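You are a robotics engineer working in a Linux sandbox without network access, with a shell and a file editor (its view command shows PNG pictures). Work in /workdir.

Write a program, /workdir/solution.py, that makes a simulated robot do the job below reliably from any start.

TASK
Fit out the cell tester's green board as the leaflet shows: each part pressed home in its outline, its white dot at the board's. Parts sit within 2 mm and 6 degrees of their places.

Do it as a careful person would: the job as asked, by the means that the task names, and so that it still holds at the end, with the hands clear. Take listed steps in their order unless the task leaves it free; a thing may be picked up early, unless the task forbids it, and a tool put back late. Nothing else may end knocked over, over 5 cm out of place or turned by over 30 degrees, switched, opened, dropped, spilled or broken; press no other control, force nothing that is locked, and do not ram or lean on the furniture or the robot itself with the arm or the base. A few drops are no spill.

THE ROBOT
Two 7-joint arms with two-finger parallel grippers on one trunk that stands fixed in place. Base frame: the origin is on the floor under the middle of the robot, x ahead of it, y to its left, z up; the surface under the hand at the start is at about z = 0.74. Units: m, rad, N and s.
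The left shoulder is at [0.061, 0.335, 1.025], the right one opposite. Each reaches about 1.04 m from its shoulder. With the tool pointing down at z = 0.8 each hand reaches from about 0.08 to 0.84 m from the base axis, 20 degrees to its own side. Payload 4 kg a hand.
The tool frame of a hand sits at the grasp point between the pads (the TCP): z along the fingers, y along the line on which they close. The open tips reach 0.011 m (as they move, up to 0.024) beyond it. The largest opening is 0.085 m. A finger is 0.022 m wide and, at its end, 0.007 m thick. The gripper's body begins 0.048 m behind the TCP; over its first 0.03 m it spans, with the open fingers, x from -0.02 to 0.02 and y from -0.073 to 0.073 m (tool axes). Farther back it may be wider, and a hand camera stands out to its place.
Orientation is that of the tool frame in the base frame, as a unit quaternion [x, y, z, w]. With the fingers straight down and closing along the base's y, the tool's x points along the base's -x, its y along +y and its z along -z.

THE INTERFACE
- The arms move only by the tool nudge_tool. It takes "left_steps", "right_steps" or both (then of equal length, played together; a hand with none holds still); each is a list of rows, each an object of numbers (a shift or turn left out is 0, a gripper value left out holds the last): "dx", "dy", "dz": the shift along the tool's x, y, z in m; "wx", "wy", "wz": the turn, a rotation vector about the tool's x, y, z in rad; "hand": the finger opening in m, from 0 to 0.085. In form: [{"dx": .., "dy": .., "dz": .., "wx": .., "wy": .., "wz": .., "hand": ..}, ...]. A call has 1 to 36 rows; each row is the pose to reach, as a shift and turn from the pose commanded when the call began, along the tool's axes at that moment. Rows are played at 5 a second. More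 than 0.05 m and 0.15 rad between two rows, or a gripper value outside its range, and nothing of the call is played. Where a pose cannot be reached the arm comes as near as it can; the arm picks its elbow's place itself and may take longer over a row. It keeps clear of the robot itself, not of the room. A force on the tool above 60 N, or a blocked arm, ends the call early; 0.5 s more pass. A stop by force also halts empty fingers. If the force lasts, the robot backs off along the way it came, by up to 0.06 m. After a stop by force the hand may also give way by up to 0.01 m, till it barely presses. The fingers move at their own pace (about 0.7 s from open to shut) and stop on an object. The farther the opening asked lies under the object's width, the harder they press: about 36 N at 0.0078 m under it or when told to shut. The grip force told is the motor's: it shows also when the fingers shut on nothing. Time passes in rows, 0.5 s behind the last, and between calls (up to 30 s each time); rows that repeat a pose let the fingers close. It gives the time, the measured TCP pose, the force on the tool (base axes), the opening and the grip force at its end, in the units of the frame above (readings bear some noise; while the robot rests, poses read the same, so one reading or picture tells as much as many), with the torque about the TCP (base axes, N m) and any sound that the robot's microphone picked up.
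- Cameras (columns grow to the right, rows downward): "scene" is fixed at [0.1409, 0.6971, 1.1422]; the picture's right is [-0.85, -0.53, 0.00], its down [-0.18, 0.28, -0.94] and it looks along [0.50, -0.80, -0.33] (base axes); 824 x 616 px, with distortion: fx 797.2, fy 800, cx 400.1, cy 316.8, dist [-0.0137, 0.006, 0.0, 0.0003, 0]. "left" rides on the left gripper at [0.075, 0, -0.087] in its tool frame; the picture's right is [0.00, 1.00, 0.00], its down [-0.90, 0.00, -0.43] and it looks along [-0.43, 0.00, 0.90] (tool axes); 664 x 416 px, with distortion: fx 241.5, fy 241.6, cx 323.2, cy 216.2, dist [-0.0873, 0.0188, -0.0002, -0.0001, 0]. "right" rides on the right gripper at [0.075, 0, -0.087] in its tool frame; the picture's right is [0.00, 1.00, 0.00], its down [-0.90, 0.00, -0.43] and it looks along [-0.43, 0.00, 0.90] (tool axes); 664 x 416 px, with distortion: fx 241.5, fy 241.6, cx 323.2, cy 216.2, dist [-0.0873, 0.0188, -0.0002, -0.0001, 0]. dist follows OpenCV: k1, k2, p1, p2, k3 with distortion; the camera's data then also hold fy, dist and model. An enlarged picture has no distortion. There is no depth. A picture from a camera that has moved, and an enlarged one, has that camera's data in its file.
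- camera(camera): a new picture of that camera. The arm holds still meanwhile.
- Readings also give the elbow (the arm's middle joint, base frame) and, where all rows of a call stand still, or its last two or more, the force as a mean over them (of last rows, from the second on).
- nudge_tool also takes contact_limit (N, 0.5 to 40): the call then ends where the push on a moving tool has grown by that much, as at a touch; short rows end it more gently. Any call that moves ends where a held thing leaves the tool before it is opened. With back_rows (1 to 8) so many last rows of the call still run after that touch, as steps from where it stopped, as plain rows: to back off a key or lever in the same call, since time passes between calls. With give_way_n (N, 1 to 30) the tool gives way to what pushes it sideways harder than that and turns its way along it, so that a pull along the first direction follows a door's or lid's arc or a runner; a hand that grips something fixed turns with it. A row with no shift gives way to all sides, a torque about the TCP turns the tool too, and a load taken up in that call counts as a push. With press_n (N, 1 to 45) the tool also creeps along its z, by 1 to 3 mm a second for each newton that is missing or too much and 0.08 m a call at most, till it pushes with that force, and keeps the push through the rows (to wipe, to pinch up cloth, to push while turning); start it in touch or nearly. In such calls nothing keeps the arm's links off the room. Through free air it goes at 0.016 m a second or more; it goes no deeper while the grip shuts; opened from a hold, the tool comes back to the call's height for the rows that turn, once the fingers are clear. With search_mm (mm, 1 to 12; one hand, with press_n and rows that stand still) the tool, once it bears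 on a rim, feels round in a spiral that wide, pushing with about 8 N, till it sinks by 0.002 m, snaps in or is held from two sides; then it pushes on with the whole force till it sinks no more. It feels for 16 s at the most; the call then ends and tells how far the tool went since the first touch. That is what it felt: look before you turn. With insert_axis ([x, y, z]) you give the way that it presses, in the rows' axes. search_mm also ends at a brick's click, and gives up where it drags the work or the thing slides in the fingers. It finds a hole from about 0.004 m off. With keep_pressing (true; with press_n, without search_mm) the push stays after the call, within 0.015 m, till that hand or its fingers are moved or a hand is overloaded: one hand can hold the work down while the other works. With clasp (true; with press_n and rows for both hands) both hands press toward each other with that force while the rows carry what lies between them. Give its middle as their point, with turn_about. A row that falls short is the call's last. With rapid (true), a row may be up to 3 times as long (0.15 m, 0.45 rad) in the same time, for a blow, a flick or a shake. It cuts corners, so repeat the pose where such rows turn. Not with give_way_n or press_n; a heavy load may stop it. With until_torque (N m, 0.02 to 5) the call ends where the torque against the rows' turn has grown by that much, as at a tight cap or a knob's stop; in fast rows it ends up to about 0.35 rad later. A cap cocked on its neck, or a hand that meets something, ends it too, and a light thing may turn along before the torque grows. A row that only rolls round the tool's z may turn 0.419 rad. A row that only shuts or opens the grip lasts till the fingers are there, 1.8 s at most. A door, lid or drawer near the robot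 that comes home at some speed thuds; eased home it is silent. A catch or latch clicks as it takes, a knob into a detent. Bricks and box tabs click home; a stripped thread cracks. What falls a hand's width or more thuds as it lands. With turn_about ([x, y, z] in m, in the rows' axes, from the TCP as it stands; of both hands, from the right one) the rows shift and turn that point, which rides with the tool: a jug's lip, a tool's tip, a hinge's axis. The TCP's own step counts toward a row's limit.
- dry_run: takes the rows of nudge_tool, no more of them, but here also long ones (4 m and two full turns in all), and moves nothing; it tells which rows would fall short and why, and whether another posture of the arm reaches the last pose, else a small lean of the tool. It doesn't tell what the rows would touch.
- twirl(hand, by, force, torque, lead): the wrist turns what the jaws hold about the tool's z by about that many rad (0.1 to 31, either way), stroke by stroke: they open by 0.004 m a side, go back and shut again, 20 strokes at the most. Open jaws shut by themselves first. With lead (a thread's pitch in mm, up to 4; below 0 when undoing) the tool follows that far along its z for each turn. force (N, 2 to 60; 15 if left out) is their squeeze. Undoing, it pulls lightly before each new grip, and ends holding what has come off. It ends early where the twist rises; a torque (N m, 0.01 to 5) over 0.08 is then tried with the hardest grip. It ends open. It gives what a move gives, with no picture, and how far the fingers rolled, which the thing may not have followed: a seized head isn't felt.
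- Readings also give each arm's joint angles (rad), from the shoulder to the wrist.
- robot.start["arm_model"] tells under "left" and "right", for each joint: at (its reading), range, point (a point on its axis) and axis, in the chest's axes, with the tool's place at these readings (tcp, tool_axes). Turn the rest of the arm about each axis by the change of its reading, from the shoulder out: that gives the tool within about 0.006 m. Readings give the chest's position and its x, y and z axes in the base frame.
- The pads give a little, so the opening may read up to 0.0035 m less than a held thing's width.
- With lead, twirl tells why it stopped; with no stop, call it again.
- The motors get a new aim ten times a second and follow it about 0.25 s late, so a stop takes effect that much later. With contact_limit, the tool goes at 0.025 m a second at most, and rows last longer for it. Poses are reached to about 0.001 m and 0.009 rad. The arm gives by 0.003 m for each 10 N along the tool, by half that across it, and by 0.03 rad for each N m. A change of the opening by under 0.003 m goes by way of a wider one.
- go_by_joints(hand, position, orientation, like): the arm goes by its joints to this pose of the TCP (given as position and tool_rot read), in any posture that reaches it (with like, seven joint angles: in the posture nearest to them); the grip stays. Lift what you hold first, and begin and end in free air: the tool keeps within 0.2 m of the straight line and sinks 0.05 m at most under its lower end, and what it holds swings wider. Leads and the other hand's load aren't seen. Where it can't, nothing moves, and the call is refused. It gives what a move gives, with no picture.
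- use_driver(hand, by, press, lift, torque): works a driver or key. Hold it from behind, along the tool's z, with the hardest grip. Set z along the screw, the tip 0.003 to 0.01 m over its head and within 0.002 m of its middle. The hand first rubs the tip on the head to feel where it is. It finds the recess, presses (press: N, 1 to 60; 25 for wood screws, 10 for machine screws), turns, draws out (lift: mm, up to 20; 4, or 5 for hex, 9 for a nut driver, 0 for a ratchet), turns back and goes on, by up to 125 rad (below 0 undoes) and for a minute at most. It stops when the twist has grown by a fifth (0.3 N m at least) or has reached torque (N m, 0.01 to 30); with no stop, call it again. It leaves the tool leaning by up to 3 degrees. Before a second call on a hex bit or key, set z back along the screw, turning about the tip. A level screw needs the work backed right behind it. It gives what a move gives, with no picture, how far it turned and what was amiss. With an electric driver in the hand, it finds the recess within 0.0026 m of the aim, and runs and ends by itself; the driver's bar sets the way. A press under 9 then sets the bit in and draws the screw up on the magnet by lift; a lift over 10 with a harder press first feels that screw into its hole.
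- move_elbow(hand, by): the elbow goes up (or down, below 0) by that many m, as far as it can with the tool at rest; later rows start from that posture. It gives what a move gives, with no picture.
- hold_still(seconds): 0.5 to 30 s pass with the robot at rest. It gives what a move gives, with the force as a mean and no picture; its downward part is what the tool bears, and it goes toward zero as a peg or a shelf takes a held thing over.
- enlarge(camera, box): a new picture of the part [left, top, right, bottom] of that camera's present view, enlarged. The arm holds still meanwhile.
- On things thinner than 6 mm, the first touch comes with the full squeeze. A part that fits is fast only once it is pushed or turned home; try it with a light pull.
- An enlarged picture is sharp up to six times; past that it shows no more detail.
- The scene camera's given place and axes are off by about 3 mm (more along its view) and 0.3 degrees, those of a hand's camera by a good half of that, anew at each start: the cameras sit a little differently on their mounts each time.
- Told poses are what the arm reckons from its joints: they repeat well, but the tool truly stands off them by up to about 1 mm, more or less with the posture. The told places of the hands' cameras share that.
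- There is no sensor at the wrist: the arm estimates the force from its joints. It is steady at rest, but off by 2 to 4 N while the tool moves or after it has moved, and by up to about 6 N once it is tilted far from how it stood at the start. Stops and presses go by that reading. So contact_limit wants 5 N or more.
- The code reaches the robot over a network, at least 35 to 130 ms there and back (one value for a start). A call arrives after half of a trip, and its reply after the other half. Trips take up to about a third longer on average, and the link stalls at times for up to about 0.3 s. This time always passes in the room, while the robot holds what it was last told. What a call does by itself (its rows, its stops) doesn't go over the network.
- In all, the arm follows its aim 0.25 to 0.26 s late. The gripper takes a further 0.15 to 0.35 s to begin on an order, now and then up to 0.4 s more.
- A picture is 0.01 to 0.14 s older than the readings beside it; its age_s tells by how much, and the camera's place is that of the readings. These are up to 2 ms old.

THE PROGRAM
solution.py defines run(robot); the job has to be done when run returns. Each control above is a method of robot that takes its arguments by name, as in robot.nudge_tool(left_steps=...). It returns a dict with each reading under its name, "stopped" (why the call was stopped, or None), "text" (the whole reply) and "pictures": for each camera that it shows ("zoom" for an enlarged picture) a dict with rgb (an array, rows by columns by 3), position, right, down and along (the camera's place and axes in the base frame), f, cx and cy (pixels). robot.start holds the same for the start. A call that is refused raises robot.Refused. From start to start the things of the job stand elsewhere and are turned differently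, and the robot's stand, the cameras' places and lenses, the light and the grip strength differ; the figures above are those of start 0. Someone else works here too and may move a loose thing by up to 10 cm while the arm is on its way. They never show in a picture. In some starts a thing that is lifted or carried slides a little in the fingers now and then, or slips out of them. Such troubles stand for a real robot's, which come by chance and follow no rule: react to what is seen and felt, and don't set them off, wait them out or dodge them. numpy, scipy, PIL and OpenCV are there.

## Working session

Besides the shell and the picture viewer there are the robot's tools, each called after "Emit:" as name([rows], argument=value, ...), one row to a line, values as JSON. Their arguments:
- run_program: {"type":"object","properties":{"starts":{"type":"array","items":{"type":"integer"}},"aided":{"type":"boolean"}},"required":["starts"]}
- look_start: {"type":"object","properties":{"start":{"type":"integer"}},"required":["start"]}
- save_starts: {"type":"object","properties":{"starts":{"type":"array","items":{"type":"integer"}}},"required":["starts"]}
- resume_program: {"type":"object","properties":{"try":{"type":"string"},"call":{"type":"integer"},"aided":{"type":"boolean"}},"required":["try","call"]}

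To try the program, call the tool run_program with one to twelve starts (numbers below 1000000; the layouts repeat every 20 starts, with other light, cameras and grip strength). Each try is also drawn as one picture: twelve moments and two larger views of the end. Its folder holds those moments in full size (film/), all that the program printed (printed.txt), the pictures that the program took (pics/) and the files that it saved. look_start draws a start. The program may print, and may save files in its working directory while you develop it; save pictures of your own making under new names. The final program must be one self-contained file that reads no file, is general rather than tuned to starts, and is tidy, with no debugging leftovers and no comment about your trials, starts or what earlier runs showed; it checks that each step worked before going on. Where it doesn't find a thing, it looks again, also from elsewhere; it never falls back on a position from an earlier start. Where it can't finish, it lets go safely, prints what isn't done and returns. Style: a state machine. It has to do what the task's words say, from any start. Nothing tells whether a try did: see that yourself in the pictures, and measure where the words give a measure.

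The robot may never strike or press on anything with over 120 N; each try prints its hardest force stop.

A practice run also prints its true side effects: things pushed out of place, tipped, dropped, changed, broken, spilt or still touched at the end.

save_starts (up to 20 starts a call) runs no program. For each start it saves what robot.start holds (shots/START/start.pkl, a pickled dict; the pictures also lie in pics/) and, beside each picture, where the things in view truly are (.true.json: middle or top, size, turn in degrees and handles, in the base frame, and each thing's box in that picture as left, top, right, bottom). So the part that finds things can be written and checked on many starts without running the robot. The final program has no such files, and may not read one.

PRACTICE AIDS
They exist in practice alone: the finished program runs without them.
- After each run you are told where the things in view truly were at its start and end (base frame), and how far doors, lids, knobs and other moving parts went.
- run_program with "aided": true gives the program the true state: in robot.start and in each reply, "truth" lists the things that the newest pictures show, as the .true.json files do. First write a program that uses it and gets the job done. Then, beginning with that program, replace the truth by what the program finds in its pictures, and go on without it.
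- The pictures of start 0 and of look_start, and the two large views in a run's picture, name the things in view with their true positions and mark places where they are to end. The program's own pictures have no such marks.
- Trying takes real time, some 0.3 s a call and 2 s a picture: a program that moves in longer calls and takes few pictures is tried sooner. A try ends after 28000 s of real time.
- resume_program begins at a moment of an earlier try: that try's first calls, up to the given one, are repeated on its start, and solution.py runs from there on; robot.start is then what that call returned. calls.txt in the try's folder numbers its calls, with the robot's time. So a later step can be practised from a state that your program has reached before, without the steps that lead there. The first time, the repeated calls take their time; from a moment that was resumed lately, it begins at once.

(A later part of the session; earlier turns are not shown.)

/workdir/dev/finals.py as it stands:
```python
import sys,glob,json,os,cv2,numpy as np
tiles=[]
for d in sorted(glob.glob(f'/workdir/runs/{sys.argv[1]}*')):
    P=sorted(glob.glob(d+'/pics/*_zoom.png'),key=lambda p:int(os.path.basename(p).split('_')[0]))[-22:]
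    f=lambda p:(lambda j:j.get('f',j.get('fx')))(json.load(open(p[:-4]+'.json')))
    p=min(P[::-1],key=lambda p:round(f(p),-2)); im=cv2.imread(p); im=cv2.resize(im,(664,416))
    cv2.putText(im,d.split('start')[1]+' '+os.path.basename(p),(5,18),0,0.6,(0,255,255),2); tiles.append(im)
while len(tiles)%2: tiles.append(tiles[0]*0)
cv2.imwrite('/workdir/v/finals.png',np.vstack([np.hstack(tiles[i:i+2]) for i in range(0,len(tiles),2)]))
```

View /workdir/v/s.png

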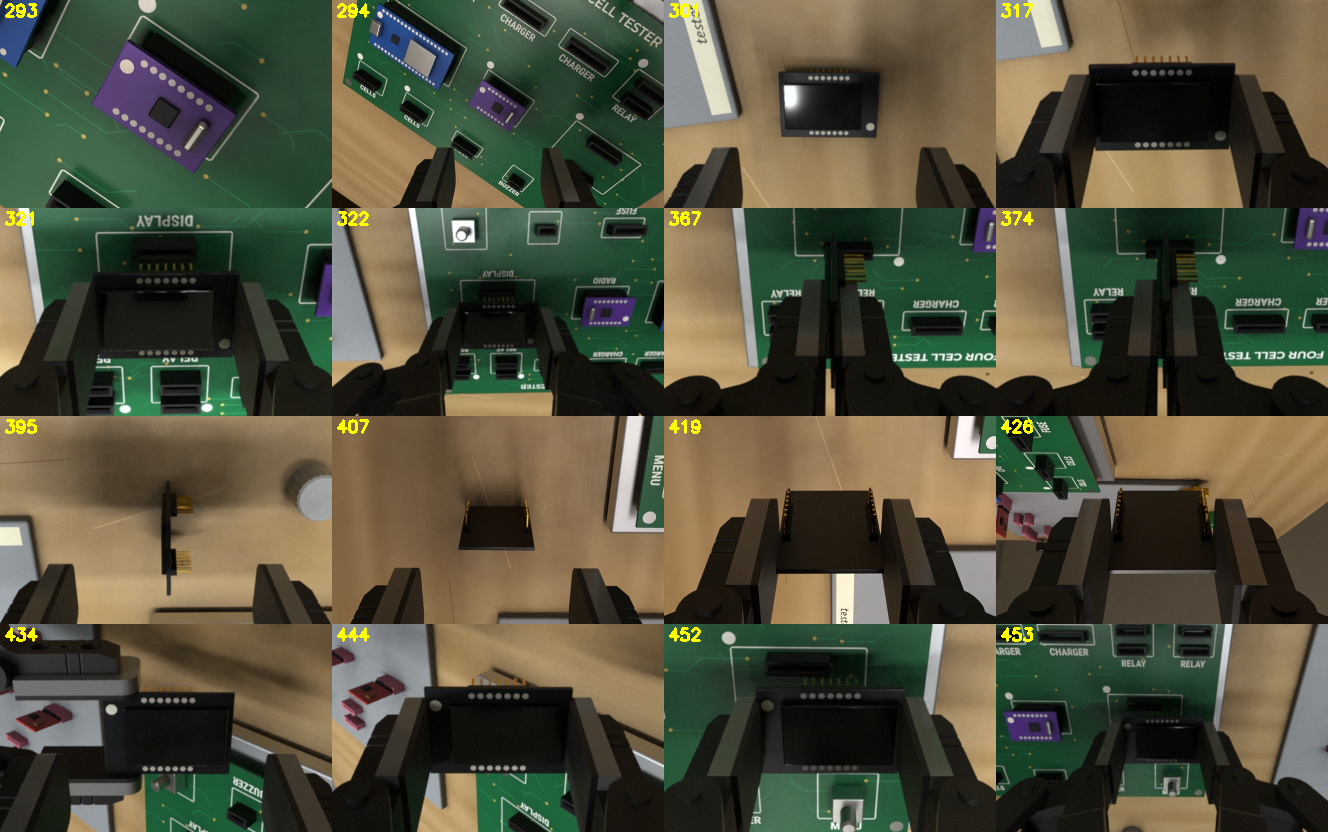

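Emit:
run_program(starts=[5232,5333,5434,5535])

```text
start 5232: the program ran to its end; ended at 1052 s after 904 calls; force stops 0; side effects: none; picture: runs/036_start5232/film.png
truly, at the start (base frame, m): processor module middle [0.546, 0.306, 0.749], turned -151.0 degrees; relay middle [0.415, 0.058, 0.751], turned -1.0 degrees; charger card middle [0.62, 0.116, 0.763], turned -89.0 degrees; charger card middle [0.561, 0.253, 0.763], turned -89.0 degrees; terminal plug middle [0.438, 0.212, 0.746], turned 82.0 degrees; fuse middle [0.48, -0.1, 0.743], turned -59.0 degrees; buzzer middle [0.606, 0.329, 0.748], turned -160.0 degrees; display module middle [0.466, -0.163, 0.746], turned -14.0 degrees; radio module middle [0.73, -0.032, 0.746], turned 98.0 degrees; relay middle [0.548, -0.437, 0.757], turned -66.0 degrees; charger card middle [0.537, -0.303, 0.763], turned -90.0 degrees; charger card middle [0.537, -0.377, 0.763], turned -90.0 degrees; terminal plug middle [0.387, -0.207, 0.746], turned 91.0 degrees; knurled knob middle [0.705, -0.275, 0.748], turned -4.0 degrees; first module board middle [0.561, 0.187, 0.747], turned -89.0 degrees; green main board middle [0.6, -0.07, 0.759], turned -90.0 degrees
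truly, at the end (base frame, m): processor module middle [0.594, -0.008, 0.77], turned -90.0 degrees; relay middle [0.644, -0.13, 0.775], turned -90.0 degrees; charger card middle [0.646, -0.018, 0.778], turned 90.0 degrees; charger card middle [0.646, 0.02, 0.778], turned -90.0 degrees; terminal plug middle [0.546, 0.018, 0.774], turned -91.0 degrees; fuse middle [0.546, -0.066, 0.773], turned 91.0 degrees; buzzer middle [0.546, -0.11, 0.772], turned 90.0 degrees; display module middle [0.594, -0.136, 0.769], turned -90.0 degrees; radio module middle [0.594, -0.07, 0.77], turned -90.0 degrees; charger card middle [0.646, -0.056, 0.778], turned 90.0 degrees; charger card middle [0.646, -0.094, 0.778], turned 90.0 degrees; terminal plug middle [0.546, -0.022, 0.774], turned -90.0 degrees; knurled knob middle [0.546, -0.154, 0.778], turned 129.0 degrees; second module board middle [0.537, -0.369, 0.747], turned -90.0 degrees; yellow lead middle [0.677, -0.532, 0.742]; black lead middle [0.677, -0.632, 0.742]
All parts are fitted.

start 5333: the program ran to its end; ended at 1176 s after 985 calls; force stops 0; side effects: none; picture: runs/036_start5333/film.png
truly, at the start (base frame, m): processor module middle [0.697, 0.323, 0.747], turned -59.0 degrees; relay middle [0.474, 0.286, 0.757], turned 4.0 degrees; charger card middle [0.618, 0.128, 0.763], turned -90.0 degrees; charger card middle [0.56, 0.266, 0.763], turned -90.0 degrees; terminal plug middle [0.482, -0.062, 0.746], turned 33.0 degrees; fuse middle [0.581, 0.317, 0.749], turned 161.0 degrees; buzzer middle [0.471, -0.138, 0.748], turned -138.0 degrees; display module middle [0.476, -0.357, 0.752], turned 180.0 degrees; radio module middle [0.414, -0.256, 0.746], turned 46.0 degrees; relay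 middle [0.685, -0.283, 0.751], turned 157.0 degrees; charger card middle [0.555, -0.257, 0.763], turned -90.0 degrees; charger card middle [0.555, -0.331, 0.763], turned -90.0 degrees; terminal plug middle [0.656, -0.481, 0.746], turned -109.0 degrees; knurled knob middle [0.465, -0.098, 0.748], turned 130.0 degrees; first module board middle [0.56, 0.2, 0.747], turned -90.0 degrees; green main board middle [0.6, -0.07, 0.759], turned -90.0 degrees
truly, at the end (base frame, m): processor module middle [0.594, -0.008, 0.771], turned -90.0 degrees; relay middle [0.645, -0.129, 0.775], turned -90.0 degrees; charger card middle [0.646, -0.018, 0.778], turned 90.0 degrees; charger card middle [0.646, 0.02, 0.778], turned -89.0 degrees; terminal plug middle [0.546, 0.019, 0.774], turned -90.0 degrees; fuse middle [0.547, -0.065, 0.773], turned 90.0 degrees; buzzer middle [0.547, -0.11, 0.772], turned 89.0 degrees; display module middle [0.595, -0.136, 0.77], turned -90.0 degrees; radio module middle [0.595, -0.069, 0.77], turned -90.0 degrees; relay middle [0.645, -0.163, 0.775], turned -90.0 degrees; charger card middle [0.647, -0.055, 0.778], turned 90.0 degrees; charger card middle [0.647, -0.093, 0.778], turned -90.0 degrees; terminal plug middle [0.546, -0.022, 0.774], turned -90.0 degrees; knurled knob middle [0.547, -0.154, 0.778], turned 60.0 degrees; yellow lead middle [0.677, -0.532, 0.742]; black lead middle [0.677, -0.632, 0.742]
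Trouble: the radio was not gripped
All parts are fitted.

start 5434: the program ran to its end; ended at 1320 s after 1062 calls; force stops 0; side effects: none; picture: runs/036_start5434/film.png
truly, at the start (base frame, m): processor module middle [0.736, 0.415, 0.747], turned -139.0 degrees; relay middle [0.5, 0.007, 0.751], turned 18.0 degrees; charger card middle [0.668, 0.228, 0.763], turned -90.0 degrees; charger card middle [0.61, 0.366, 0.763], turned -90.0 degrees; terminal plug middle [0.709, 0.236, 0.751], turned 5.0 degrees; fuse middle [0.596, 0.441, 0.743], turned -138.0 degrees; buzzer middle [0.462, -0.04, 0.748], turned 120.0 degrees; display module middle [0.574, -0.417, 0.746], turned 82.0 degrees; radio module middle [0.518, -0.042, 0.746], turned -164.0 degrees; relay middle [0.785, -0.037, 0.751], turned -127.0 degrees; charger card middle [0.61, -0.174, 0.763], turned -90.0 degrees; charger card middle [0.61, -0.248, 0.763], turned -90.0 degrees; terminal plug middle [0.761, -0.207, 0.746], turned -66.0 degrees; knurled knob middle [0.6, -0.317, 0.754], turned -152.0 degrees; first module board middle [0.61, 0.3, 0.747], turned -90.0 degrees; second module board middle [0.61, -0.24, 0.747], turned -90.0 degrees
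truly, at the end (base frame, m): processor module middle [0.644, 0.092, 0.77], turned -90.0 degrees; relay middle [0.694, -0.029, 0.775], turned -91.0 degrees; charger card middle [0.696, 0.083, 0.778], turned -90.0 degrees; charger card middle [0.696, 0.12, 0.778], turned -90.0 degrees; terminal plug middle [0.596, 0.119, 0.774], turned -90.0 degrees; fuse middle [0.596, 0.035, 0.773], turned -90.0 degrees; buzzer middle [0.596, -0.01, 0.772], turned 90.0 degrees; display module middle [0.644, -0.036, 0.769], turned -90.0 degrees; radio module middle [0.644, 0.03, 0.769], turned -90.0 degrees; relay middle [0.694, -0.064, 0.775], turned -90.0 degrees; charger card middle [0.696, 0.045, 0.778], turned 90.0 degrees; charger card middle [0.696, 0.006, 0.778], turned 90.0 degrees; terminal plug middle [0.596, 0.078, 0.774], turned -90.0 degrees; knurled knob middle [0.596, -0.054, 0.778], turned -44.0 degrees; black lead middle [0.727, -0.532, 0.742]; first module board middle [0.61, 0.3, 0.747], turned -90.0 degrees
All parts are fitted.

start 5535: the program ran to its end; ended at 1343 s after 1128 calls; force stops 0; side effects: none; picture: runs/036_start5535/film.png
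truly, at the start (base frame, m): processor module middle [0.423, 0.061, 0.747], turned 106.0 degrees; relay middle [0.586, 0.306, 0.757], turned -36.0 degrees; charger card middle [0.618, 0.128, 0.763], turned -90.0 degrees; charger card middle [0.56, 0.266, 0.763], turned -90.0 degrees; terminal plug middle [0.709, 0.138, 0.746], turned 157.0 degrees; fuse middle [0.547, 0.181, 0.748], turned -91.0 degrees; buzzer middle [0.581, 0.217, 0.754], turned 70.0 degrees; display module middle [0.614, -0.238, 0.752], turned -105.0 degrees; radio module middle [0.7, -0.259, 0.746], turned 5.0 degrees; relay middle [0.553, -0.479, 0.751], turned -71.0 degrees; charger card middle [0.56, -0.274, 0.763], turned -90.0 degrees; charger card middle [0.56, -0.348, 0.763], turned -90.0 degrees; terminal plug middle [0.455, -0.102, 0.746], turned 157.0 degrees; knurled knob middle [0.441, -0.362, 0.748], turned 43.0 degrees; first module board middle [0.56, 0.2, 0.747], turned -90.0 degrees; second module board middle [0.56, -0.34, 0.747], turned -90.0 degrees
truly, at the end (base frame, m): processor module middle [0.594, -0.008, 0.77], turned -90.0 degrees; relay middle [0.644, -0.13, 0.775], turned -90.0 degrees; charger card middle [0.646, -0.018, 0.778], turned 90.0 degrees; charger card middle [0.646, 0.02, 0.778], turned -90.0 degrees; terminal plug middle [0.546, 0.019, 0.774], turned -90.0 degrees; fuse middle [0.546, -0.065, 0.773], turned 90.0 degrees; buzzer middle [0.546, -0.11, 0.772], turned -90.0 degrees; display module middle [0.594, -0.136, 0.769], turned -90.0 degrees; radio module middle [0.594, -0.07, 0.769], turned -90.0 degrees; relay middle [0.644, -0.164, 0.775], turned -90.0 degrees; charger card middle [0.646, -0.056, 0.778], turned 90.0 degrees; charger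 card middle [0.646, -0.094, 0.778], turned -90.0 degrees; terminal plug middle [0.546, -0.022, 0.774], turned -91.0 degrees; knurled knob middle [0.546, -0.154, 0.778], turned -1.0 degrees; yellow lead middle [0.677, -0.532, 0.742]; second module board middle [0.56, -0.34, 0.747], turned -90.0 degrees
Trouble: the processor has left the hand
Trouble: the radio has left the hand
Trouble: the radio did not come up
All parts are fitted.
```

Emit:
run_program(starts=[5636,5737,5838,5939])

```text
start 5636: the program ran to its end; ended at 1223 s after 1029 calls; force stops 0; side effects: none; picture: runs/037_start5636/film.png
truly, at the start (base frame, m): processor module middle [0.481, 0.168, 0.747], turned 83.0 degrees; relay middle [0.501, 0.019, 0.751], turned -63.0 degrees; charger card middle [0.677, 0.104, 0.763], turned -90.0 degrees; charger card middle [0.619, 0.242, 0.763], turned -90.0 degrees; terminal plug middle [0.489, -0.048, 0.746], turned -178.0 degrees; fuse middle [0.567, 0.113, 0.753], turned -19.0 degrees; buzzer middle [0.617, 0.329, 0.748], turned -80.0 degrees; display module middle [0.749, -0.259, 0.746], turned -33.0 degrees; radio module middle [0.442, -0.09, 0.746], turned 8.0 degrees; relay middle [0.46, -0.233, 0.751], turned 68.0 degrees; charger card middle [0.61, -0.274, 0.763], turned -90.0 degrees; charger card middle [0.61, -0.348, 0.763], turned -90.0 degrees; terminal plug middle [0.637, -0.263, 0.752], turned -11.0 degrees; knurled knob middle [0.528, -0.372, 0.754], turned 103.0 degrees; green main board middle [0.65, -0.07, 0.759], turned -90.0 degrees; second module board middle [0.61, -0.34, 0.747], turned -90.0 degrees
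truly, at the end (base frame, m): processor module middle [0.644, -0.008, 0.77], turned -90.0 degrees; relay middle [0.694, -0.13, 0.775], turned -90.0 degrees; charger card middle [0.696, -0.017, 0.778], turned -90.0 degrees; charger card middle [0.696, 0.02, 0.778], turned -89.0 degrees; terminal plug middle [0.596, 0.019, 0.774], turned -90.0 degrees; fuse middle [0.596, -0.066, 0.773], turned -89.0 degrees; buzzer middle [0.596, -0.11, 0.772], turned -91.0 degrees; display module middle [0.644, -0.136, 0.77], turned -90.0 degrees; radio module middle [0.644, -0.069, 0.77], turned -90.0 degrees; relay middle [0.694, -0.163, 0.775], turned -90.0 degrees; charger card middle [0.696, -0.055, 0.778], turned 90.0 degrees; charger card middle [0.696, -0.093, 0.778], turned -90.0 degrees; terminal plug middle [0.596, -0.022, 0.774], turned -90.0 degrees; knurled knob middle [0.596, -0.154, 0.778], turned 96.0 degrees; second module board middle [0.61, -0.34, 0.747], turned -90.0 degrees; yellow lead middle [0.727, -0.532, 0.742]
All parts are fitted.

start 5737: the program ran to its end; ended at 1342 s after 1069 calls; force stops 0; side effects: none; picture: runs/037_start5737/film.png
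truly, at the start (base frame, m): processor module middle [0.57, 0.302, 0.753], turned 101.0 degrees; relay middle [0.492, -0.131, 0.751], turned -167.0 degrees; charger card middle [0.668, 0.128, 0.763], turned -90.0 degrees; charger card middle [0.61, 0.266, 0.763], turned -90.0 degrees; terminal plug middle [0.585, 0.166, 0.752], turned -4.0 degrees; fuse middle [0.71, 0.099, 0.746], turned 177.0 degrees; buzzer middle [0.594, 0.357, 0.748], turned 134.0 degrees; display module middle [0.453, -0.237, 0.746], turned -135.0 degrees; radio module middle [0.755, -0.265, 0.746], turned -163.0 degrees; relay middle [0.814, -0.336, 0.751], turned 111.0 degrees; charger card middle [0.61, -0.274, 0.763], turned -90.0 degrees; charger card middle [0.61, -0.348, 0.763], turned -90.0 degrees; terminal plug middle [0.641, -0.456, 0.751], turned -118.0 degrees; knurled knob middle [0.716, -0.357, 0.751], turned 55.0 degrees; green main board middle [0.65, -0.07, 0.759], turned -90.0 degrees; second module board middle [0.61, -0.34, 0.747], turned -90.0 degrees
truly, at the end (base frame, m): processor module middle [0.644, -0.008, 0.77], turned -90.0 degrees; relay middle [0.694, -0.13, 0.775], turned -90.0 degrees; charger card middle [0.696, -0.018, 0.778], turned -91.0 degrees; charger card middle [0.696, 0.02, 0.778], turned -90.0 degrees; terminal plug middle [0.596, 0.018, 0.774], turned -90.0 degrees; fuse middle [0.596, -0.067, 0.773], turned -90.0 degrees; buzzer middle [0.596, -0.11, 0.772], turned 90.0 degrees; display module middle [0.644, -0.136, 0.769], turned -90.0 degrees; radio module middle [0.644, -0.07, 0.769], turned -90.0 degrees; relay middle [0.694, -0.164, 0.775], turned -90.0 degrees; charger card middle [0.696, -0.056, 0.778], turned 90.0 degrees;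 charger card middle [0.696, -0.094, 0.778], turned -90.0 degrees; terminal plug middle [0.596, -0.022, 0.774], turned -90.0 degrees; knurled knob middle [0.596, -0.154, 0.778], turned 150.0 degrees; second module board middle [0.61, -0.34, 0.747], turned -90.0 degrees; yellow lead middle [0.727, -0.532, 0.742]
All parts are fitted.

start 5838: the program ran to its end; ended at 1163 s after 977 calls; force stops 0; side effects: none; picture: runs/037_start5838/film.png
truly, at the start (base frame, m): processor module middle [0.443, 0.208, 0.747], turned -17.0 degrees; relay middle [0.455, 0.416, 0.751], turned -74.0 degrees; charger card middle [0.624, 0.312, 0.763], turned -93.0 degrees; charger card middle [0.574, 0.453, 0.763], turned -93.0 degrees; terminal plug middle [0.68, 0.3, 0.746], turned -80.0 degrees; fuse middle [0.383, 0.017, 0.743], turned 121.0 degrees; buzzer middle [0.491, 0.381, 0.754], turned -76.0 degrees; display module middle [0.644, -0.076, 0.749], turned -26.0 degrees; radio module middle [0.465, 0.072, 0.746], turned 61.0 degrees; relay middle [0.68, -0.189, 0.749], turned 83.0 degrees; charger card middle [0.56, -0.124, 0.763], turned -90.0 degrees; charger card middle [0.56, -0.198, 0.763], turned -90.0 degrees; terminal plug middle [0.457, -0.3, 0.747], turned 103.0 degrees; knurled knob middle [0.532, -0.081, 0.754], turned -148.0 degrees; second module board middle [0.56, -0.19, 0.747], turned -90.0 degrees; first module board middle [0.57, 0.387, 0.747], turned -93.0 degrees
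truly, at the end (base frame, m): processor module middle [0.594, 0.142, 0.771], turned -90.0 degrees; relay middle [0.644, 0.02, 0.775], turned -91.0 degrees; charger card middle [0.646, 0.132, 0.778], turned -90.0 degrees; charger card middle [0.646, 0.17, 0.778], turned -90.0 degrees; terminal plug middle [0.546, 0.168, 0.774], turned -90.0 degrees; fuse middle [0.546, 0.085, 0.774], turned -90.0 degrees; buzzer middle [0.546, 0.04, 0.772], turned -90.0 degrees; display module middle [0.594, 0.014, 0.769], turned -90.0 degrees; radio module middle [0.594, 0.08, 0.769], turned -90.0 degrees; relay middle [0.644, -0.014, 0.775], turned -90.0 degrees; charger card middle [0.646, 0.094, 0.778], turned 90.0 degrees; charger card middle [0.646, 0.056, 0.778], turned 90.0 degrees; terminal plug middle [0.546, 0.128, 0.774], turned -90.0 degrees; knurled knob middle [0.546, -0.004, 0.778], turned 150.0 degrees; first module board middle [0.57, 0.387, 0.747], turned -93.0 degrees; green lead middle [0.678, -0.582, 0.742]
All parts are fitted.

start 5939: the program ran to its end; ended at 1355 s after 1112 calls; force stops 0; side effects: none; picture: runs/037_start5939/film.png
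truly, at the start (base frame, m): processor module middle [0.465, 0.331, 0.747], turned -175.0 degrees; relay middle [0.685, 0.28, 0.757], turned 152.0 degrees; charger card middle [0.668, 0.178, 0.763], turned -90.0 degrees; charger card middle [0.61, 0.316, 0.763], turned -90.0 degrees; terminal plug middle [0.642, 0.309, 0.752], turned 92.0 degrees; fuse middle [0.598, 0.279, 0.748], turned 104.0 degrees; buzzer middle [0.501, 0.102, 0.748], turned 111.0 degrees; display module middle [0.664, -0.279, 0.752], turned 98.0 degrees; radio module middle [0.592, -0.385, 0.752], turned 48.0 degrees; relay middle [0.483, -0.078, 0.751], turned 113.0 degrees; charger card middle [0.61, -0.224, 0.763], turned -90.0 degrees; charger card middle [0.61, -0.298, 0.763], turned -90.0 degrees; terminal plug middle [0.521, -0.359, 0.752], turned 1.0 degrees; knurled knob middle [0.473, -0.161, 0.748], turned -105.0 degrees; second module board middle [0.61, -0.29, 0.747], turned -90.0 degrees; green main board middle [0.65, -0.02, 0.759], turned -90.0 degrees
truly, at the end (base frame, m): processor module middle [0.644, 0.042, 0.771], turned -90.0 degrees; relay middle [0.694, -0.08, 0.775], turned -90.0 degrees; charger card middle [0.696, 0.032, 0.778], turned -89.0 degrees; charger card middle [0.696, 0.07, 0.778], turned -90.0 degrees; terminal plug middle [0.596, 0.069, 0.774], turned -90.0 degrees; fuse middle [0.596, -0.015, 0.773], turned -90.0 degrees; buzzer middle [0.596, -0.06, 0.772], turned 90.0 degrees; display module middle [0.644, -0.086, 0.77], turned -90.0 degrees; radio module middle [0.644, -0.02, 0.77], turned -90.0 degrees; relay middle [0.694, -0.114, 0.775], turned -91.0 degrees; charger card middle [0.696, -0.006, 0.778], turned 88.0 degrees; charger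 card middle [0.696, -0.044, 0.778], turned 90.0 degrees; terminal plug middle [0.596, 0.028, 0.774], turned -91.0 degrees; knurled knob middle [0.596, -0.104, 0.778], turned -82.0 degrees; black lead middle [0.727, -0.582, 0.742]; yellow lead middle [0.727, -0.482, 0.742]
Trouble: the display was not gripped
Trouble: the relay has slid off its socket
All parts are fitted.
```

```bash
cd /workdir && timeout 100 python3 dev/finals.py 036 && python3 -c "
import cv2; im=cv2.imread('v/finals.png'); cv2.imwrite('v/finals.png',cv2.resize(im,None,fx=0.8,fy=0.8,interpolation=cv2.INTER_AREA))"; for d in runs/03[4-7]_*; do cmp -s $d/solution.py solution.py || echo differs $d; done; cat runs/03[4-7]_*/printed.txt | sed 's/the [a-z]* \(has\|did\|was\|does\|is\)/X \1/' | sort | uniq -c; grep -l "left the hand\|did not come up" runs/03[4-7]_*/printed.txt | wc -l
```

```text
     20 All parts are fitted.
      1 Trouble: X did not come up
      1 Trouble: X does not enter its socket
      9 Trouble: X has left the hand
      1 Trouble: X has slid off its socket
      2 Trouble: X is not seen in the hand
      1 Trouble: X is not where it was
      5 Trouble: X was not gripped
6
```

View /workdir/v/finals.png

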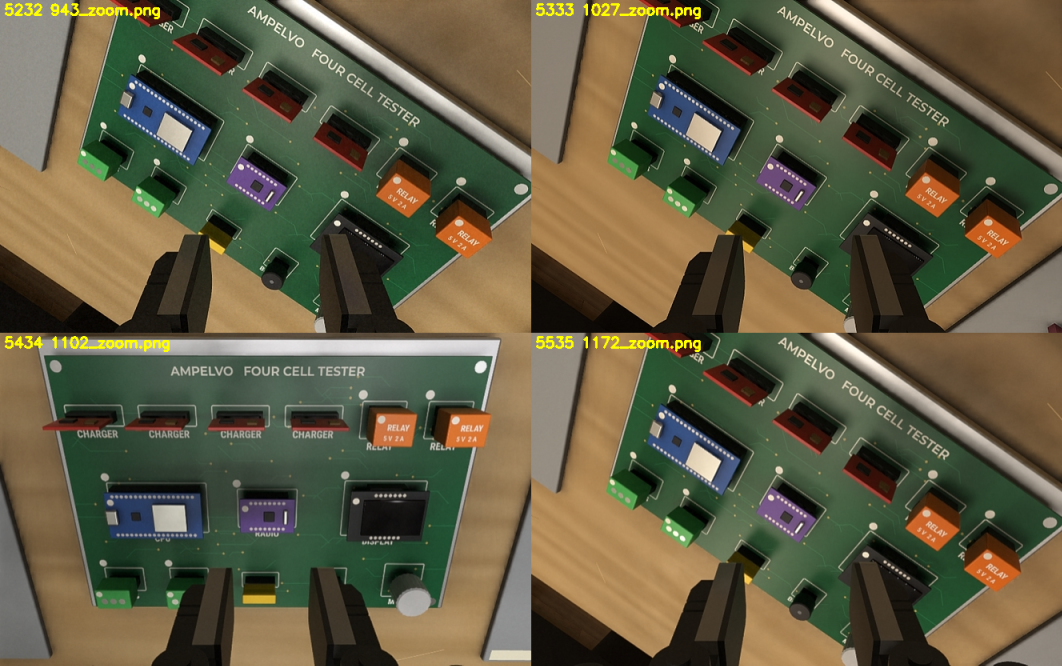

